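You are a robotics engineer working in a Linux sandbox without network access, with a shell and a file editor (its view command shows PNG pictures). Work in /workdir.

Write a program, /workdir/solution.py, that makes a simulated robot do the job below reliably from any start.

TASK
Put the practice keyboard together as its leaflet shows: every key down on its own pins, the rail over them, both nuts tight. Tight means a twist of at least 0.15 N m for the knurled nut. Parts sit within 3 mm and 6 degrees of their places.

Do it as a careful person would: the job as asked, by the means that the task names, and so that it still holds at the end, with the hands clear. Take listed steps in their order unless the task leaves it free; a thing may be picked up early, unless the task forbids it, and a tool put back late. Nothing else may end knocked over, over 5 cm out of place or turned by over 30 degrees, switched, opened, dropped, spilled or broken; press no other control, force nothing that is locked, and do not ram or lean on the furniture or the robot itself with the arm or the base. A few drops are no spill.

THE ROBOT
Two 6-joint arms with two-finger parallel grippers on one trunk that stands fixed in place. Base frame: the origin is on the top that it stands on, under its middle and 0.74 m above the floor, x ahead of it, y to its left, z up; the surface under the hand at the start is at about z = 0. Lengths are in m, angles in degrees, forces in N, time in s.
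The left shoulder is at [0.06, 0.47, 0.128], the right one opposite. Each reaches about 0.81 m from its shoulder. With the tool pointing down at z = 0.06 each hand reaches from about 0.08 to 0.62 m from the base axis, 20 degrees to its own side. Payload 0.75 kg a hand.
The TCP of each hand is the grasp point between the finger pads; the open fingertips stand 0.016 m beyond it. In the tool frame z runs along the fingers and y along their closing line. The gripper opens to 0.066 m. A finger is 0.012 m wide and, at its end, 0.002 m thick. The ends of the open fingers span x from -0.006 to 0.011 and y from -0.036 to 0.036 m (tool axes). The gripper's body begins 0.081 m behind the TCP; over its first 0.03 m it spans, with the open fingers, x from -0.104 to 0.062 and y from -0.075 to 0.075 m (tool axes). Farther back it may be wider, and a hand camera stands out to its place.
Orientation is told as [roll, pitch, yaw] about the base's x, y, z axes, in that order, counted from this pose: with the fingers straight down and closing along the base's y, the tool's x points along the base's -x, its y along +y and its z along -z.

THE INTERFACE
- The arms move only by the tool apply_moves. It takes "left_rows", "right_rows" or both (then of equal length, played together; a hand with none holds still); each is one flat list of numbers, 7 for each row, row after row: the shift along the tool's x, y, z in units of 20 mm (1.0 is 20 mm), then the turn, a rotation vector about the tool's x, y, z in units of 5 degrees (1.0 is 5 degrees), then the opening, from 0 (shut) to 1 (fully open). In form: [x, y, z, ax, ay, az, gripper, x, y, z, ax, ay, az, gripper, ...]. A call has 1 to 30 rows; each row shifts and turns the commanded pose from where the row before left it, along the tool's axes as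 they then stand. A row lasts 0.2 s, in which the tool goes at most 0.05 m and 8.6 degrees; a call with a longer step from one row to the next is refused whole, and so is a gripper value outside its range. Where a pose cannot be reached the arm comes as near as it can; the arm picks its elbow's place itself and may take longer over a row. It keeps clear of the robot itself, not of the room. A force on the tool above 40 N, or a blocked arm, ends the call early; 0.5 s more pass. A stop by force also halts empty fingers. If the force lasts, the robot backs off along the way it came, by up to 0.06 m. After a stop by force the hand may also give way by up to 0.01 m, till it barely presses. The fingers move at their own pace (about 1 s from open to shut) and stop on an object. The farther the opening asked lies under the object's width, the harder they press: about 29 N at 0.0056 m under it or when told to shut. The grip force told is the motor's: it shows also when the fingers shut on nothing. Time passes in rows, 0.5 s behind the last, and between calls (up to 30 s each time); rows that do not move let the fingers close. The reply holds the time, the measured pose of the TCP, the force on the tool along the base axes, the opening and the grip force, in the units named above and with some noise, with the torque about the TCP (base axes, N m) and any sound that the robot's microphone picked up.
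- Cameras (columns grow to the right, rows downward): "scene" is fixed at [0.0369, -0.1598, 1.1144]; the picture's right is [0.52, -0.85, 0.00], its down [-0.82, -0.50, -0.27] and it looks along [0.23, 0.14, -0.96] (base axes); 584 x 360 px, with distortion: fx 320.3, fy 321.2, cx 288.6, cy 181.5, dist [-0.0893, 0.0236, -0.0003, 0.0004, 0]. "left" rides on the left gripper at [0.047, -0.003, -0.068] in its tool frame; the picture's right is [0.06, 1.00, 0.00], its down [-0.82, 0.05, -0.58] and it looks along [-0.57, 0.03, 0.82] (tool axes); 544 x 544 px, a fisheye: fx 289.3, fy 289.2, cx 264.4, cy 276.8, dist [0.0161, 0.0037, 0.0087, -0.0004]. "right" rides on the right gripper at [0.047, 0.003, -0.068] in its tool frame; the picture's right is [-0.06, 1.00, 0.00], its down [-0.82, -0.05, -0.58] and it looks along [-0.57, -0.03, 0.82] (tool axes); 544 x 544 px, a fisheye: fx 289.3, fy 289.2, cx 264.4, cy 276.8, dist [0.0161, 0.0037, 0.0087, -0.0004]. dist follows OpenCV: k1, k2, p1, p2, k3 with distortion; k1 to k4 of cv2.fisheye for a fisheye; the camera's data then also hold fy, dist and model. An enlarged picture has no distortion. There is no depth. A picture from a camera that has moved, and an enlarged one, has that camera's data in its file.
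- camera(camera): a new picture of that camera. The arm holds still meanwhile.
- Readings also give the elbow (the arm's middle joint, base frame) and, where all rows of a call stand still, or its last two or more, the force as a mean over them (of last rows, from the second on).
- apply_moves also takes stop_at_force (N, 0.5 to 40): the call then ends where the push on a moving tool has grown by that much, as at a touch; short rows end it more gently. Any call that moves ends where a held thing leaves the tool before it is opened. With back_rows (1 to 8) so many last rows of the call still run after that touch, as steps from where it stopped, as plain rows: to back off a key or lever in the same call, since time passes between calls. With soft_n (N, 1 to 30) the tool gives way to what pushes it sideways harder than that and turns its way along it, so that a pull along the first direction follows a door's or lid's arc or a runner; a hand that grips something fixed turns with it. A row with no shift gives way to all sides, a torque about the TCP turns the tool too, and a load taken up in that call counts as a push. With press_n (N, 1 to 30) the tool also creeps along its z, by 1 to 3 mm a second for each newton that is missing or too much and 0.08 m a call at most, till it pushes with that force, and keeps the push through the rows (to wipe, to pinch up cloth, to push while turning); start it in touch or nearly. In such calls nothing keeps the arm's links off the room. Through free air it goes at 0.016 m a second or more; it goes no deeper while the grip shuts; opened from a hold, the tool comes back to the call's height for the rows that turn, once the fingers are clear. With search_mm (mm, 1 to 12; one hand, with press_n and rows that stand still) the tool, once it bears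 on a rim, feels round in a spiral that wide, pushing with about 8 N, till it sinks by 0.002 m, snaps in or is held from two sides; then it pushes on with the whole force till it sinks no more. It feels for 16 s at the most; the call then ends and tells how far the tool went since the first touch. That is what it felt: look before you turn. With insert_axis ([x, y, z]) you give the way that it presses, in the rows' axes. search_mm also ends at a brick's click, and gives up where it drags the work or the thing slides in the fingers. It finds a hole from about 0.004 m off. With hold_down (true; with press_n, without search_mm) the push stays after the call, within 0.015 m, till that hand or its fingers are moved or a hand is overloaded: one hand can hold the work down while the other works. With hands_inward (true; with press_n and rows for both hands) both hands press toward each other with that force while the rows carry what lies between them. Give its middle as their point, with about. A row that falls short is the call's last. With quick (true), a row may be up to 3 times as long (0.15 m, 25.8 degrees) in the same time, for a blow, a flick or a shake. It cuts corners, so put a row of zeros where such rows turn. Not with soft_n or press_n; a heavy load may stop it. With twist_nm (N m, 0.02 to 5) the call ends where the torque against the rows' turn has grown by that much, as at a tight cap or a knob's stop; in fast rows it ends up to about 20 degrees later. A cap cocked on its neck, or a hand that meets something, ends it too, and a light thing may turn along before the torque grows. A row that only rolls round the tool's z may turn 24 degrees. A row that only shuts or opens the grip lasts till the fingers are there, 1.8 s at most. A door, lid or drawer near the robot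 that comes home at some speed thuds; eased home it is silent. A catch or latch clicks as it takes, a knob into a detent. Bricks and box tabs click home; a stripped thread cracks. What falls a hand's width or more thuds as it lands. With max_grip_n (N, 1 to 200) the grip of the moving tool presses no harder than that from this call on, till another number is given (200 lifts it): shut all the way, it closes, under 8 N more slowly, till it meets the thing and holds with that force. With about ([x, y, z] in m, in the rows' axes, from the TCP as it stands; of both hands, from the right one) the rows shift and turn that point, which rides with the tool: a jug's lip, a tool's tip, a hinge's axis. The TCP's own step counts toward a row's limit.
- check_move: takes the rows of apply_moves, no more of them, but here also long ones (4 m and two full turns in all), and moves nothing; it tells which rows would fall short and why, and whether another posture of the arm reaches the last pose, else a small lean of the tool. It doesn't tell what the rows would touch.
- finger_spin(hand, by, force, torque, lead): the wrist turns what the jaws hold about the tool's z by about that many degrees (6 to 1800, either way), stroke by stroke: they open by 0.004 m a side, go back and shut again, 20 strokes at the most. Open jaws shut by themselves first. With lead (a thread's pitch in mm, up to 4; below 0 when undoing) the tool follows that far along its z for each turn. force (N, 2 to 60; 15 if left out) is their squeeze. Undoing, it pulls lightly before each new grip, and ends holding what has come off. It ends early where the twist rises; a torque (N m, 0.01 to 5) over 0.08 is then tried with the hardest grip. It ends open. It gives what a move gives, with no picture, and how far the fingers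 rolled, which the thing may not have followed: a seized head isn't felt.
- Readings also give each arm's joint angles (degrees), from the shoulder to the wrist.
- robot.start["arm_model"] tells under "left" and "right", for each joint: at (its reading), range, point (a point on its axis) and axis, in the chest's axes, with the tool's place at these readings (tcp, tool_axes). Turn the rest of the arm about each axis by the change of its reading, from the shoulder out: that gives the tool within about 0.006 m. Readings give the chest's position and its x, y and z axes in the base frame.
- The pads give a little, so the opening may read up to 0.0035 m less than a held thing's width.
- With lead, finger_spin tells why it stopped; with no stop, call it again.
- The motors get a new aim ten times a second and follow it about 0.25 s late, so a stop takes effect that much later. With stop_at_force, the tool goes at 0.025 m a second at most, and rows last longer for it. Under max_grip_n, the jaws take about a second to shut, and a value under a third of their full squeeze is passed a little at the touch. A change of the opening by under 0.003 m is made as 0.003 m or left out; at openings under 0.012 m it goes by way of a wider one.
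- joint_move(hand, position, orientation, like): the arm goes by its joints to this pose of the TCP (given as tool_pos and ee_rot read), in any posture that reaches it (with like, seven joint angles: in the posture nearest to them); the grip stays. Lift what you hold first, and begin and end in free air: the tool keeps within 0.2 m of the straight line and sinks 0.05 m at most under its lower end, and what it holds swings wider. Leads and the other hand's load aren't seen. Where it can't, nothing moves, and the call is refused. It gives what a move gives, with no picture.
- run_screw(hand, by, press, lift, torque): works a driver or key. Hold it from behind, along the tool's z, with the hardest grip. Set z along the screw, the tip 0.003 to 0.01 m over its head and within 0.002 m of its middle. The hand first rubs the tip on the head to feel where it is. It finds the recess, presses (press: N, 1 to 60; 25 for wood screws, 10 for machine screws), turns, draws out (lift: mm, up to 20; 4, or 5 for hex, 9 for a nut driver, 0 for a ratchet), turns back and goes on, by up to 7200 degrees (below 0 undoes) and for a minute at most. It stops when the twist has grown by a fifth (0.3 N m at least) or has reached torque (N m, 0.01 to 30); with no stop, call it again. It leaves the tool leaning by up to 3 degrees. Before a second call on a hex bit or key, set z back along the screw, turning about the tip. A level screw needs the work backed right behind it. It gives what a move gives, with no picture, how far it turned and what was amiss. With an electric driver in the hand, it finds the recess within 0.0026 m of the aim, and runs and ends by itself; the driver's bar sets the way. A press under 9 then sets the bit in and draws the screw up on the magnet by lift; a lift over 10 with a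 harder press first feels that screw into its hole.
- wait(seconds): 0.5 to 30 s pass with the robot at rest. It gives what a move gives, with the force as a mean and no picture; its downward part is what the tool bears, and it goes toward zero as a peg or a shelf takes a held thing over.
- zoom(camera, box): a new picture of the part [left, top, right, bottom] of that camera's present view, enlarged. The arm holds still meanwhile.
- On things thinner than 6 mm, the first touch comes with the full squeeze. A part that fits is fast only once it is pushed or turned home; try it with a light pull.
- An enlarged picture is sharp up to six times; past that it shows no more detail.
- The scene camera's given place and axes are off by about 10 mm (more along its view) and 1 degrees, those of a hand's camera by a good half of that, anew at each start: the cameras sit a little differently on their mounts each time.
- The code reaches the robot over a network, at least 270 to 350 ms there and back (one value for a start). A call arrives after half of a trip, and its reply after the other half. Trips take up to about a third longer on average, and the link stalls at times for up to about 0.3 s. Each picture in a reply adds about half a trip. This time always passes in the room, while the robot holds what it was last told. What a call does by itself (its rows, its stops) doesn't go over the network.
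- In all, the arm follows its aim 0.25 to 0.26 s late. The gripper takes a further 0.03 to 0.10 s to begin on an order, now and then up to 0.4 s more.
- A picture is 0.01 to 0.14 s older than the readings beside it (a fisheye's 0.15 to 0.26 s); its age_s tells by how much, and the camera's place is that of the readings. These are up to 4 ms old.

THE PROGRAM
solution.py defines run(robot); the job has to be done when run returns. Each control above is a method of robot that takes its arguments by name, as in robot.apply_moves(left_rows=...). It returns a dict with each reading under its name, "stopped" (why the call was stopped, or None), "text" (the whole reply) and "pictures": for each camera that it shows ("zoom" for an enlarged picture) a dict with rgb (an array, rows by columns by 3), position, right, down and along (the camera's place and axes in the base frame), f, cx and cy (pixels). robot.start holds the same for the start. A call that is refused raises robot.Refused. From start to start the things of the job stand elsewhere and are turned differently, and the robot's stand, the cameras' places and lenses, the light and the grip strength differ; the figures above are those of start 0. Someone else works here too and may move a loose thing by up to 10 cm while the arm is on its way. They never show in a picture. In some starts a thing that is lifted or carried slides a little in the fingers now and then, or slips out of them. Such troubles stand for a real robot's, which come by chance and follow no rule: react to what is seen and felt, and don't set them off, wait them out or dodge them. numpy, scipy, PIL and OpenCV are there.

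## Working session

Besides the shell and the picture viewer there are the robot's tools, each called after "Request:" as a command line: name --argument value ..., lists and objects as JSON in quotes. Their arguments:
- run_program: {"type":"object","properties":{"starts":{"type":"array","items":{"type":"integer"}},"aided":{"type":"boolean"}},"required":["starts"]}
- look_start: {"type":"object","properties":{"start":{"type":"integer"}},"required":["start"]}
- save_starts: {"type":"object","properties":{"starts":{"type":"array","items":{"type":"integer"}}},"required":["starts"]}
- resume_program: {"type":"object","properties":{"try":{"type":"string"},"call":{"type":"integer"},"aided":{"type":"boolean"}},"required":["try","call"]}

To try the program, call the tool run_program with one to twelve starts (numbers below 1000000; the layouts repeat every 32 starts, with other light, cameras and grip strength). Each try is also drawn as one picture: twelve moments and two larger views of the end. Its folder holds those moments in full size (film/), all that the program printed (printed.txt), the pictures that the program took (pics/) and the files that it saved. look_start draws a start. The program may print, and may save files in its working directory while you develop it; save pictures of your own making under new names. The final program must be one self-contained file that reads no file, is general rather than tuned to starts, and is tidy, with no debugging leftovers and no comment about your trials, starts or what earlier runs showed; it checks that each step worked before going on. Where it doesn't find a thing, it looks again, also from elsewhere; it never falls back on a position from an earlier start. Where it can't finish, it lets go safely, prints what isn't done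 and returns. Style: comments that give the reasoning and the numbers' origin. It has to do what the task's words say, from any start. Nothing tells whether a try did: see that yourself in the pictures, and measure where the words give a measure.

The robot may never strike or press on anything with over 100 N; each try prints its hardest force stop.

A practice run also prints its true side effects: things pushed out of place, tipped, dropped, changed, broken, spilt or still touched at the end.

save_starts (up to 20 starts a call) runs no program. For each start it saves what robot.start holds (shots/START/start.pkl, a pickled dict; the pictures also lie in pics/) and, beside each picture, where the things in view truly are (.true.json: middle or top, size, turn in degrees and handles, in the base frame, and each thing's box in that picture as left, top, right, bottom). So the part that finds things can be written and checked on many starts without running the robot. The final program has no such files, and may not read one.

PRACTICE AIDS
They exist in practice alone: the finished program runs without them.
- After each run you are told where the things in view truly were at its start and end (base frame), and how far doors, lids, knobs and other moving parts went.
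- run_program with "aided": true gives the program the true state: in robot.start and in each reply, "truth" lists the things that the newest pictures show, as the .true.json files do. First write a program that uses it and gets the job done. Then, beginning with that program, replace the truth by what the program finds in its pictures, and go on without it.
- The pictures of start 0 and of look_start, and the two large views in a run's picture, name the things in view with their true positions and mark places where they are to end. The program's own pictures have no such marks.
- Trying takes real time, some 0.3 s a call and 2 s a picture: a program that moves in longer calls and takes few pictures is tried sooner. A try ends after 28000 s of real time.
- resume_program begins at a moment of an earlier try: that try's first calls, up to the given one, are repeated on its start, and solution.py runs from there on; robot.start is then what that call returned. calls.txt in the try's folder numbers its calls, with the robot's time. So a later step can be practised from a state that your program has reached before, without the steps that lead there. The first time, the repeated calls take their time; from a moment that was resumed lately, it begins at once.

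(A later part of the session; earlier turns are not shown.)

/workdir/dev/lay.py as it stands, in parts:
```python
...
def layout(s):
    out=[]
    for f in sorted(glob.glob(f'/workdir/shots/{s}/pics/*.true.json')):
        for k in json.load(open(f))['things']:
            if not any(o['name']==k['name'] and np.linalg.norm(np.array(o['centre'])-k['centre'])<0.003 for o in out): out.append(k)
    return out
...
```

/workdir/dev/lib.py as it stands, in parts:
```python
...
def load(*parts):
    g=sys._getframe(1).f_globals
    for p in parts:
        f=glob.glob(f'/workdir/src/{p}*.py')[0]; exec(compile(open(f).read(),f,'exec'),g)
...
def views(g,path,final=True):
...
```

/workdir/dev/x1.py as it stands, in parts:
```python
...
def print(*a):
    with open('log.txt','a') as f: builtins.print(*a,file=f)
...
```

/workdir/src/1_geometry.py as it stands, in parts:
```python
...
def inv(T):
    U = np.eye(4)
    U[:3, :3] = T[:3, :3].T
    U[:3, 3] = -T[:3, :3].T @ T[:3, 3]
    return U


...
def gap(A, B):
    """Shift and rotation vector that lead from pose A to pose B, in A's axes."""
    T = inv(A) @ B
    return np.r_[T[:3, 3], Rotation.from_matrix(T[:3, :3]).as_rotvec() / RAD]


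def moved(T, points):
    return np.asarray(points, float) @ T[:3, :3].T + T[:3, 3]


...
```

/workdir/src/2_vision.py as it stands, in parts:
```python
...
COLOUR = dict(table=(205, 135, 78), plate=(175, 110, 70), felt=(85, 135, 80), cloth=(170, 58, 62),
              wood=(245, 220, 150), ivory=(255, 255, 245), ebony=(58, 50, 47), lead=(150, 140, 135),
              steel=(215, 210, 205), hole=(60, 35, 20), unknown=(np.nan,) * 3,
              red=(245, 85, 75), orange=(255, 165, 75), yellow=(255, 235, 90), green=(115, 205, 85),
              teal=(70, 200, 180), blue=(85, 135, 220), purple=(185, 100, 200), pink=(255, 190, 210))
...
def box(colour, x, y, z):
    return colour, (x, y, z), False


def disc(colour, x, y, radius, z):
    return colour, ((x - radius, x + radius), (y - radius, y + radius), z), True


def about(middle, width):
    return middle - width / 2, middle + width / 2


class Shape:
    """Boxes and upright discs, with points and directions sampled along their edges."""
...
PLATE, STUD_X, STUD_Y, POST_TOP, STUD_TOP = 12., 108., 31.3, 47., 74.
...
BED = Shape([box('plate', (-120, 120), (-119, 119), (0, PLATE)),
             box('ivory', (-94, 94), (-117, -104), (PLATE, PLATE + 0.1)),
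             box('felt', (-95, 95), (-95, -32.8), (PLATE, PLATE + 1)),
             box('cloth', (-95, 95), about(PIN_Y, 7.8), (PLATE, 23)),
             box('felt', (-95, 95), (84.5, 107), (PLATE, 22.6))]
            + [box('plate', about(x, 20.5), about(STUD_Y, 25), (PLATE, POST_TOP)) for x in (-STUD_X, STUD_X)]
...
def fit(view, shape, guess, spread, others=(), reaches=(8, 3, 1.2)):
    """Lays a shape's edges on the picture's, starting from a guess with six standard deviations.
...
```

View /workdir/pics/m.png

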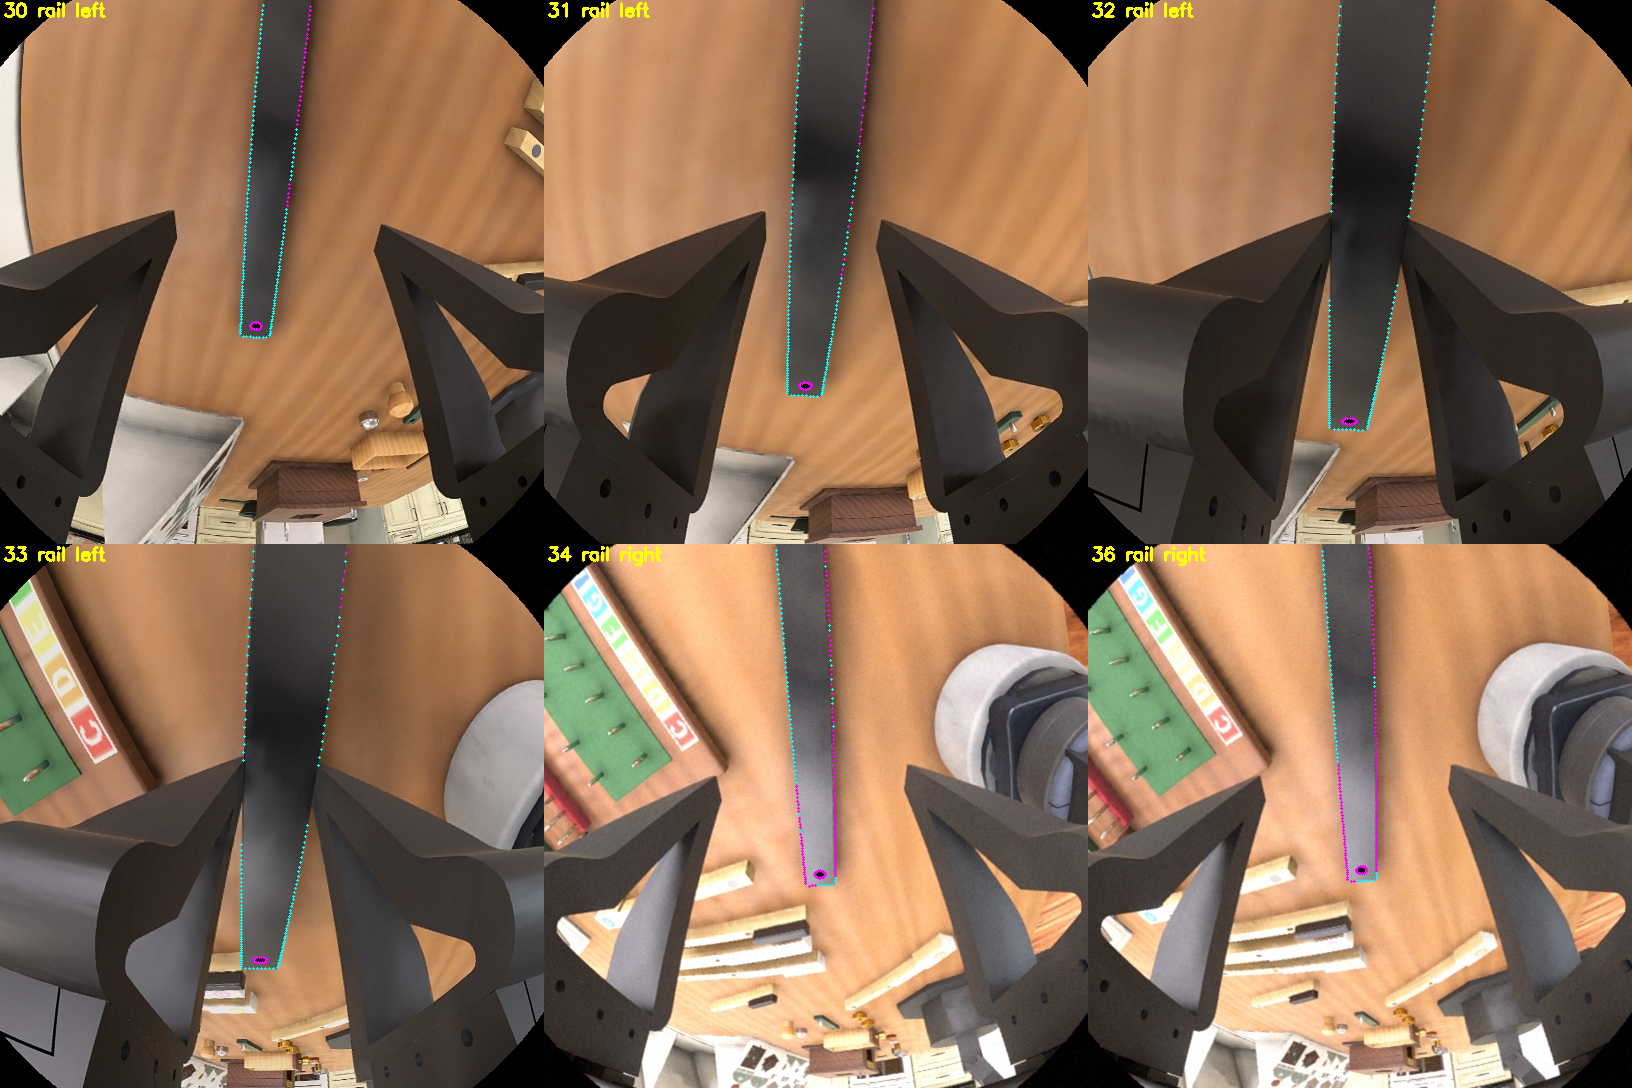

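```bash
cd /workdir && cat > dev/d2.py <<'E'
import sys; sys.path.insert(0,'dev')
from lib import *
load(1,2,3,4,5,6,7)
cases=[]
for s in (6,7,9,12):
    A,V=views(globals(),f'runs/014_start{s}',final=False)
    for v in V[30:]:
        F=dict(v.log['fits'])
        if 'rail' in F: cases.append((s,v,F['rail'],[(BED,F['bed'])] if 'bed' in F else []))
res=[]
for g in (58,80,95,110):
    COLOUR['slate']=(g,g,g+2); COLOUR['black']=(25,25,25)
    sh=Shape([box('slate', (-11, 11), (-120, 120), (0, 12))]+ [disc('black', 0, y, 3.85, (12, 12.1)) for y in (-STUD_X, STUD_X)])
    res.append([fit(v,sh,T,(2,3,2,1,.5,.5),o,(3,1.5,1.2)) for s,v,T,o in cases])
for i,(s,v,T,o) in enumerate(cases):
    print(s,v.n,'z=%.1f'%T[2,3],' '.join('%.2f'%r[i][1] for r in res),gap(T,res[2][i][0]))
E
python3 dev/d2.py
```

```text
6 30 z=1.0 0.88 0.95 0.98 1.00 [-0.   -0.07 -0.02  0.06 -0.    0.  ]
6 31 z=0.5 0.90 0.93 0.98 0.99 [-0.03  0.6  -0.19 -0.1   0.   -0.  ]
6 32 z=37.8 1.00 0.99 0.96 0.94 [ 0.    0.15  0.02 -0.04 -0.   -0.  ]
6 33 z=18.3 1.00 1.00 0.99 0.98 [-0.01  0.22 -0.15  0.01 -0.02 -0.01]
6 34 z=5.0 0.61 0.69 0.78 0.82 [ 0.33  1.67 -2.82  0.73  0.03  0.16]
6 36 z=1.5 0.63 0.81 0.88 0.95 [ 0.26  2.22 -2.12  0.03  0.    0.02]
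7 30 z=-5.0 0.86 0.93 0.93 0.90 [ 0.02  0.86 -0.61 -0.02  0.   -0.01]
7 31 z=-4.3 0.75 0.86 0.83 0.72 [ 0.04  0.12  0.65 -0.34  0.01 -0.02]
7 32 z=34.1 0.71 0.70 0.67 0.47 [ 0.01  0.79  0.05 -0.25  0.01  0.02]
7 33 z=21.7 0.98 0.95 0.94 0.92 [-0.   -1.32  0.08 -0.03  0.01 -0.02]
7 34 z=-6.6 0.66 0.75 0.91 0.97 [-0.5  -1.87  3.75 -1.13 -0.01 -0.15]
7 35 z=-4.6 0.79 0.87 0.91 0.96 [-0.36 -1.17  2.44 -0.92 -0.02 -0.16]
7 36 z=31.0 0.99 0.93 0.90 0.89 [-0.01 -0.19  0.14 -0.09 -0.   -0.  ]
7 37 z=109.1 0.96 0.89 0.78 0.54 [-0.18  2.02  0.7  -0.86  0.01 -0.18]
7 38 z=83.5 0.85 0.89 0.80 0.66 [-0.32  0.81  1.22 -0.92 -0.   -0.22]
7 39 z=71.2 0.84 0.76 0.71 0.57 [-0.27  0.49  1.11 -0.76 -0.01 -0.18]
7 40 z=85.2 0.79 0.76 0.69 0.56 [-0.29  0.35  1.22 -0.78 -0.02 -0.19]
7 41 z=71.1 0.82 0.73 0.63 0.49 [-0.15  0.09  0.59 -0.49 -0.01 -0.11]
7 42 z=75.2 0.92 0.86 0.71 0.61 [-0.14 -0.32  0.51 -0.37 -0.01 -0.06]
7 43 z=60.1 0.80 0.73 0.66 0.66 [-0.27  1.46  1.23 -0.59 -0.01 -0.18]
7 44 z=78.6 0.84 0.73 0.59 0.50 [-0.16 -0.08  0.44 -0.42 -0.01 -0.05]
7 45 z=62.5 0.87 0.83 0.73 0.64 [-0.18  0.48  0.71 -0.34 -0.   -0.09]
7 46 z=80.8 0.81 0.62 0.51 0.43 [-0.15  0.43  0.42 -0.44  0.01 -0.09]
7 47 z=64.6 0.86 0.78 0.70 0.61 [-0.08  1.57  0.7   0.46  0.    0.03]
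7 48 z=50.3 0.30 0.28 0.31 0.17 [ 0.77  0.55  0.81 -0.98  0.01  0.72]
9 30 z=-1.0 0.91 1.00 1.00 1.00 [-0.04  0.36  0.14 -0.23 -0.03 -0.04]
9 31 z=-1.4 0.69 0.73 0.82 0.82 [-0.17  0.74  0.46 -0.48 -0.   -0.15]
9 32 z=40.1 0.82 0.83 0.83 0.84 [-0.09  0.53  0.5  -0.32 -0.58 -0.08]
9 33 z=17.0 0.24 0.24 0.24 0.20 [-0.05 -0.34  0.07 -0.17  0.04 -0.04]
9 34 z=-1.5 0.92 0.93 0.89 0.82 [ 0.01  0.4  -0.12  0.13 -0.    0.01]
9 35 z=-1.7 0.00 0.00 0.00 0.00 [ 0.01 -0.   -0.   -0.    0.   -0.  ]
9 37 z=-2.0 0.96 0.95 0.91 0.84 [ 0.    1.02 -0.22  0.16 -0.    0.  ]
9 38 z=-1.4 0.67 0.68 0.67 0.64 [-0.02 -0.13  0.36  0.14 -0.    0.05]
9 39 z=41.8 0.56 0.56 0.54 0.43 [-0.07  2.67  0.73  1.15  0.01  0.1 ]
9 40 z=105.2 0.88 0.78 0.71 0.54 [-0.    1.79  0.03 -0.15  0.01 -0.04]
9 41 z=81.4 0.86 0.87 0.80 0.74 [-0.08  0.99  0.27 -0.35 -0.   -0.09]
9 42 z=61.2 0.77 0.76 0.79 0.73 [-0.14  0.83  0.55 -0.34 -0.   -0.12]
9 43 z=46.8 0.66 0.76 0.86 0.91 [-0.19 -1.05  1.22 -0.37  0.01 -0.07]
12 30 z=1.3 0.87 0.98 0.99 0.99 [ 0.   -0.04  0.    0.    0.   -0.  ]
12 31 z=0.5 0.88 0.96 1.00 1.00 [-0.03  1.14  0.04 -0.34 -0.   -0.02]
12 32 z=36.8 0.99 0.99 0.99 0.97 [-0.01  0.51  0.02 -0.14 -0.01 -0.01]
12 33 z=17.6 1.00 1.00 1.00 1.00 [ 0.    0.2  -0.03 -0.06 -0.01 -0.01]
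12 34 z=-2.3 0.77 0.91 0.95 0.98 [ 0.06  1.2  -0.71 -0.22  0.01 -0.02]
12 35 z=-3.0 0.72 0.90 0.94 0.99 [-0.01  1.32 -0.15 -0.33 -0.   -0.02]
12 36 z=26.8 0.99 0.99 0.99 0.95 [ 0.01  0.63  0.02 -0.2  -0.02 -0.01]
12 37 z=100.3 0.85 0.71 0.62 0.45 [ 0.01  0.17 -0.05 -0.08 -0.01  0.  ]
12 38 z=84.3 0.86 0.73 0.69 0.60 [-0.02  0.53  0.06 -0.27 -0.01 -0.04]
12 39 z=72.0 0.81 0.75 0.69 0.59 [-0.25  0.04  1.19 -0.72  0.01 -0.15]
12 40 z=78.7 0.87 0.74 0.70 0.57 [-0.07  0.53  0.32 -0.35 -0.   -0.06]
12 41 z=72.1 0.83 0.73 0.70 0.60 [-0.23  0.11  1.17 -0.74  0.   -0.17]
12 42 z=76.9 0.88 0.73 0.68 0.57 [-0.05  0.5   0.31 -0.39 -0.   -0.09]
12 43 z=72.2 0.82 0.72 0.67 0.59 [-0.24 -0.03  1.14 -0.72 -0.   -0.16]
12 44 z=78.5 0.85 0.74 0.68 0.57 [-0.03  0.52  0.16 -0.31 -0.   -0.06]
12 45 z=72.5 0.83 0.69 0.68 0.57 [-0.2   0.32  1.03 -0.66  0.   -0.15]
12 46 z=77.0 0.86 0.73 0.65 0.55 [-0.05  0.62  0.3  -0.38  0.   -0.08]
12 47 z=72.3 0.80 0.66 0.66 0.56 [-0.19  0.3   0.95 -0.68 -0.01 -0.15]
12 48 z=47.2 0.01 0.03 0.01 0.00 [ 0.55  0.36  0.2   0.09  0.01 -0.06]
```

```bash
cd /workdir && python3 - <<'E'
import sys; sys.path.insert(0,'dev')
from lay import layout
import pickle
for k in layout(0):
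    if 'bed' in k['name'] or 'rail' in k['name'] or 'nut' in k['name']: print(k)
L=pickle.load(open('runs/014_start12/log.pkl','rb'))
for i,l in enumerate(L[36:],36):
    print(i,[(k['name'][:8],k['centre'],k['tilt']) for k in l['truth'] or [] if 'rail' in k['name'] or 'nut' in k['name']])
E
grep spin runs/014_start9/log.txt | cut -c1-900 | head -8
```

```text
{'name': 'key bed', 'centre': [0.305, -0.025, 0.038], 'size': [0.24, 0.238, 0.075], 'yaw': -99.0, 'tilt': 0, 'foot_top_z': [0.0, 0.075], 'box': [-10, -38, 295, 255]}
{'name': 'key stop rail', 'centre': [0.475, 0.265, 0.006], 'size': [0.24, 0.022, 0.012], 'yaw': -90.0, 'tilt': 0, 'foot_top_z': [0.0, 0.012], 'box': [286, 264, 374, 292]}
{'name': 'knurled nut', 'centre': [0.571, -0.351, 0.007], 'size': [0.025, 0.025, 0.014], 'yaw': 68.0, 'tilt': 0, 'foot_top_z': [0.0, 0.014]}
36 [('key stop', [0.14, 0.051, 0.037], 1), ('knurled ', [0.435, -0.294, 0.007], 0)]
37 [('key stop', [0.329, -0.124, 0.108], 0), ('knurled ', [0.435, -0.294, 0.007], 0)]
38 [('key stop', [0.352, -0.12, 0.092], 1), ('knurled ', [0.435, -0.294, 0.007], 0)]
39 [('key stop', [0.353, -0.12, 0.081], 0), ('knurled ', [0.435, -0.294, 0.007], 0)]
40 [('key stop', [0.352, -0.121, 0.087], 0), ('knurled ', [0.435, -0.294, 0.007], 0)]
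41 [('key stop', [0.353, -0.121, 0.081], 0), ('knurled ', [0.435, -0.294, 0.007], 0)]
42 [('key stop', [0.351, -0.121, 0.085], 1), ('knurled ', [0.435, -0.294, 0.007], 0)]
43 [('key stop', [0.354, -0.121, 0.081], 0), ('knurled ', [0.435, -0.294, 0.007], 0)]
44 [('key stop', [0.353, -0.121, 0.087], 1), ('knurled ', [0.435, -0.294, 0.007], 0)]
45 [('key stop', [0.354, -0.119, 0.081], 0), ('knurled ', [0.435, -0.294, 0.007], 0)]
46 [('key stop', [0.352, -0.12, 0.085], 1), ('knurled ', [0.435, -0.294, 0.007], 0)]
47 [('key stop', [0.354, -0.12, 0.081], 0), ('knurled ', [0.435, -0.294, 0.007], 0)]
48 [('key stop', [0.388, -0.115, 0.019], 180), ('knurled ', [0.435, -0.294, 0.007], 0)]
49 [('key stop', [0.388, -0.115, 0.019], 180), ('knurled ', [0.435, -0.294, 0.007], 0)]
50 [('key stop', [0.388, -0.115, 0.019], 180), ('knurled ', [0.435, -0.294, 0.007], 0)]
51 [('key stop', [0.388, -0.115, 0.019], 180), ('knurled ', [0.433, -0.293, 0.053], 0)]
52 [('key stop', [0.388, -0.115, 0.019], 180), ('knurled ', [0.31, -0.01, 0.115], 9)]
53 [('key stop', [0.388, -0.115, 0.019], 180), ('knurled ', [0.338, -0.008, 0.09], 7)]
54 [('key stop', [0.388, -0.115, 0.019], 180), ('knurled ', [0.336, -0.009, 0.082], 7)]
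55 [('key stop', [0.387, -0.116, 0.019], 180), ('knurled ', [0.336, -0.01, 0.073], 0)]
56 [('key stop', [0.387, -0.116, 0.019], 180), ('knurled ', [0.336, -0.01, 0.073], 0)]
57 [('key stop', [0.386, -0.115, 0.019], 180), ('knurled ', [0.334, -0.01, 0.073], 0)]
  spin 360 [-55.11  28.89  75.13  -0.28  76.28 152.05] t: 407.5
```

```bash
cd /workdir && cat > dev/d2.py <<'E'
import sys; sys.path.insert(0,'dev')
from lib import *
load(1,2,3,4,5,6,7)
cases=[]
for s in (6,7,9,12):
    A,V=views(globals(),f'runs/014_start{s}',final=False)
    for v in V[30:48]:
        F=dict(v.log['fits'])
        t=[k for k in v.log['truth'] if 'rail' in k['name']]
        if 'rail' in F and t: cases.append((s,v,F['rail'],[(BED,F['bed'])] if 'bed' in F else [],np.array(t[0]['centre'])*1000))
res=[]
COLOUR['slate']=(75,75,77); COLOUR['black']=(25,25,25)
for w in (22,21.6):
    sh=Shape([box('slate', about(0,w), about(0,218+w), (0, 12))]+ [disc('black', 0, y, 3.85, (12, 12.1)) for y in (-STUD_X, STUD_X)])
    res.append([fit(v,sh,T,(2,5,5,3,.5,.5),o,(3,1.5,1.2,1.2)) for s,v,T,o,_ in cases])
for i,(s,v,T,o,c) in enumerate(cases):
    print(s,v.n,v.arm.side[0],'z=%.0f'%(c[2]-6),' '.join('%.2f %s'%(r[i][1],r[i][0][:3,:3].T@(moved(r[i][0],[0,0,6])-c)) for r in res),'intool',(inv(v.tool)@res[1][i][0])[:3,3])
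E
python3 dev/d2.py
```

```text
6 30 l z=0 0.94 [ 0.48 -7.69  1.08] 0.94 [ 0.56 -9.75  3.43] intool [ 3.84 -1.85 93.41]
6 31 l z=0 0.92 [ 0.57 -5.91  0.3 ] 0.93 [ 0.69 -8.15  2.07] intool [-0.94  0.2  44.28]
6 32 l z=38 1.00 [ 0.37 -6.3  -0.15] 1.00 [ 0.49 -8.63  1.17] intool [ 0.3  -0.   19.55]
6 33 l z=19 1.00 [-0.73 -1.7  -0.89] 1.00 [-0.61 -3.93  0.46] intool [ 0.28 -0.01 21.89]
6 34 r z=0 0.69 [-1.32 -7.42  1.32] 0.74 [-1.21 -7.24  2.33] intool [ 4.83  0.89 89.87]
6 36 r z=0 0.78 [-1.01 -3.73 -0.53] 0.81 [-0.96 -4.31  1.15] intool [ 3.91  0.73 92.75]
7 30 l z=0 0.94 [ 0.14  6.71 -6.11] 0.94 [ 0.22  4.64 -3.66] intool [-1.56  2.14 97.55]
7 31 l z=0 0.86 [ 0.45  7.61 -3.83] 0.85 [ 0.52  5.59 -2.14] intool [ 1.89  1.67 38.96]
7 32 l z=37 0.70 [ 0.17 10.91 -2.77] 0.70 [ 0.25  8.79 -1.4 ] intool [-1.07  0.23 18.86]
7 33 l z=25 0.95 [-2.43  6.19 -3.22] 0.94 [-2.36  4.03 -1.88] intool [ 4.05 -0.1  18.19]
7 34 r z=0 0.83 [-2.2   4.22 -1.37] 0.82 [-2.21  2.29  0.94] intool [ 4.63  4.07 92.68]
7 35 r z=0 0.86 [-1.94  5.05 -2.25] 0.88 [-1.96  2.77 -0.87] intool [ 2.83  1.7  36.75]
7 36 r z=34 0.93 [-2.11  5.27 -2.7 ] 0.94 [-2.22  2.9  -1.39] intool [ 2.68  0.05 15.69]
7 37 r z=112 0.89 [ 0.62 13.79 -2.01] 0.92 [ 0.52 11.41 -0.81] intool [-4.39  0.05 16.24]
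7 38 r z=87 0.91 [-0.09 14.55 -1.8 ] 0.92 [-0.18 12.2  -0.59] intool [-4.72  0.12 15.89]
7 39 r z=75 0.78 [-0.01 14.94 -3.58] 0.76 [-0.14 12.59 -2.18] intool [-4.82 -0.15 17.1 ]
7 40 r z=89 0.76 [-0.29 15.28 -2.33] 0.75 [-0.4  12.95 -1.02] intool [-5.32  0.09 15.99]
7 41 r z=75 0.75 [ 0.15 14.37 -3.6 ] 0.73 [-0.01 12.22 -2.1 ] intool [-5.25 -0.14 16.75]
7 42 r z=78 0.88 [-0.03 15.96 -1.9 ] 0.89 [-0.12 13.69 -0.67] intool [-5.92  0.14 15.43]
7 43 r z=65 0.75 [ 0.28 18.09 -1.77] 0.72 [ 0.22 18.14 -0.7 ] intool [-9.68  0.01 17.48]
7 44 r z=81 0.75 [ 0.51 18.   -1.8 ] 0.75 [ 0.41 15.65 -0.67] intool [-7.12  0.07 17.19]
7 45 r z=67 0.85 [-0.27 18.69 -2.19] 0.83 [-0.36 16.86 -1.2 ] intool [-8.01 -0.02 18.3 ]
7 46 r z=84 0.70 [-0.13 18.67 -2.69] 0.69 [-0.2  16.8  -1.81] intool [-7.85 -0.05 18.56]
7 47 r z=69 0.83 [ 0.02 18.57 -2.65] 0.81 [-0.06 16.89 -1.78] intool [-7.48 -0.15 19.18]
9 30 l z=0 0.98 [ 0.52  7.25 -1.4 ] 0.98 [0.32 5.41 0.77] intool [ 8.13 19.35 91.12]
9 31 l z=0 0.79 [ 0.38  8.67 -0.58] 0.79 [ 0.5   5.61 -0.34] intool [ 3.36  6.37 43.83]
9 32 l z=42 0.85 [-0.12  6.89 -1.43] 0.84 [-0.35  4.42 -0.32] intool [ 1.29  1.63 20.43]
9 33 l z=18 0.24 [-5.04 -0.19 -0.92] 0.24 [-5.29 -0.34 -0.04] intool [ 0.67  1.68 20.9 ]
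9 34 r z=0 0.94 [-5.02 -0.42 -1.69] 0.94 [-5.17 -2.52  0.93] intool [ 4.53 -3.4  94.27]
9 35 r z=0 0.00 [-41.   -71.49  -1.45] 0.00 [-41.   -71.49  -1.45] intool [ 1.66 -3.46 43.89]
9 37 r z=0 0.95 [-5.91  0.57 -2.3 ] 0.94 [-5.94 -1.6   0.14] intool [ 1.6   3.37 95.09]
9 38 r z=0 0.68 [-6.01 -1.09 -0.99] 0.66 [-6.11 -2.75  0.49] intool [ 1.88 -0.7  41.41]
9 39 r z=43 0.57 [-5.9  -1.95 -0.48] 0.57 [-6.   -3.07  0.6 ] intool [ 3.38 -0.06 18.16]
9 40 r z=107 0.82 [ 4.48  5.36 -1.77] 0.82 [ 4.37  3.28 -0.56] intool [ 0.96 -0.16 18.34]
9 41 r z=83 0.87 [ 5.2   5.68 -1.4 ] 0.86 [ 5.09  3.36 -0.2 ] intool [ 0.92 -0.19 18.48]
9 42 r z=63 0.76 [ 4.88  6.83 -1.44] 0.76 [ 4.74  4.53 -0.14] intool [ 0.14 -0.17 18.43]
9 43 r z=49 0.73 [ 4.46  3.43 -0.76] 0.71 [4.37 1.41 1.19] intool [ 1.68 -0.31 61.46]
12 30 l z=0 0.94 [-0.69 -3.03  1.38] 0.95 [-0.73 -5.11  3.8 ] intool [ 1.8   1.83 98.17]
12 31 l z=0 0.93 [-0.68 -0.13  0.34] 0.93 [-0.69 -2.35  2.15] intool [-1.01  3.16 47.07]
12 32 l z=37 1.00 [-0.63 -0.38 -0.22] 0.99 [-0.66 -2.69  1.1 ] intool [ 0.06  0.61 22.2 ]
12 33 l z=19 1.00 [-2.39  2.57 -1.49] 0.99 [-2.43  0.26 -0.15] intool [-0.01  0.63 22.22]
12 34 r z=0 0.92 [-2.91  0.28 -3.25] 0.91 [-2.97 -1.76 -0.71] intool [ 5.41  1.46 98.02]
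12 35 r z=0 0.88 [-2.94  1.13 -2.97] 0.88 [-2.98 -1.22 -1.27] intool [-0.24  1.37 44.17]
12 36 r z=31 0.99 [-2.94  2.59 -4.16] 0.99 [-3.02  0.15 -2.77] intool [-1.49  0.64 20.02]
12 37 r z=102 0.74 [-3.99  3.58 -1.7 ] 0.74 [-4.05  1.51 -0.31] intool [-1.65  0.54 20.48]
12 38 r z=86 0.76 [-3.99  5.13 -1.68] 0.75 [-4.07  3.15 -0.22] intool [-2.98  0.58 20.34]
12 39 r z=75 0.75 [-3.27  5.25 -1.74] 0.77 [-3.31  3.2  -0.51] intool [-3.35  0.57 20.08]
12 40 r z=81 0.77 [-3.85  5.73 -2.03] 0.76 [-3.9   3.73 -0.77] intool [-3.73  0.48 20.55]
12 41 r z=75 0.74 [-3.7   6.33 -1.58] 0.73 [-3.73  4.48 -0.4 ] intool [-3.59  0.57 20.  ]
12 42 r z=79 0.76 [-3.63  6.   -1.8 ] 0.75 [-3.69  3.87 -0.5 ] intool [-3.47  0.48 20.38]
12 43 r z=75 0.74 [-3.86  5.75 -1.6 ] 0.73 [-3.93  3.58 -0.27] intool [-2.87  0.62 19.78]
12 44 r z=81 0.76 [-4.33  5.86 -2.2 ] 0.76 [-4.39  3.7  -0.91] intool [-3.32  0.52 20.18]
12 45 r z=75 0.71 [-4.    4.82 -1.63] 0.73 [-4.1   2.7  -0.16] intool [-2.66  0.6  19.78]
12 46 r z=79 0.74 [-3.95  6.3  -1.61] 0.74 [-3.98  4.06 -0.42] intool [-2.95  0.5  20.17]
12 47 r z=75 0.70 [-4.17  5.11 -1.73] 0.69 [-4.21  3.17 -0.49] intool [-2.54  0.56 19.88]
```

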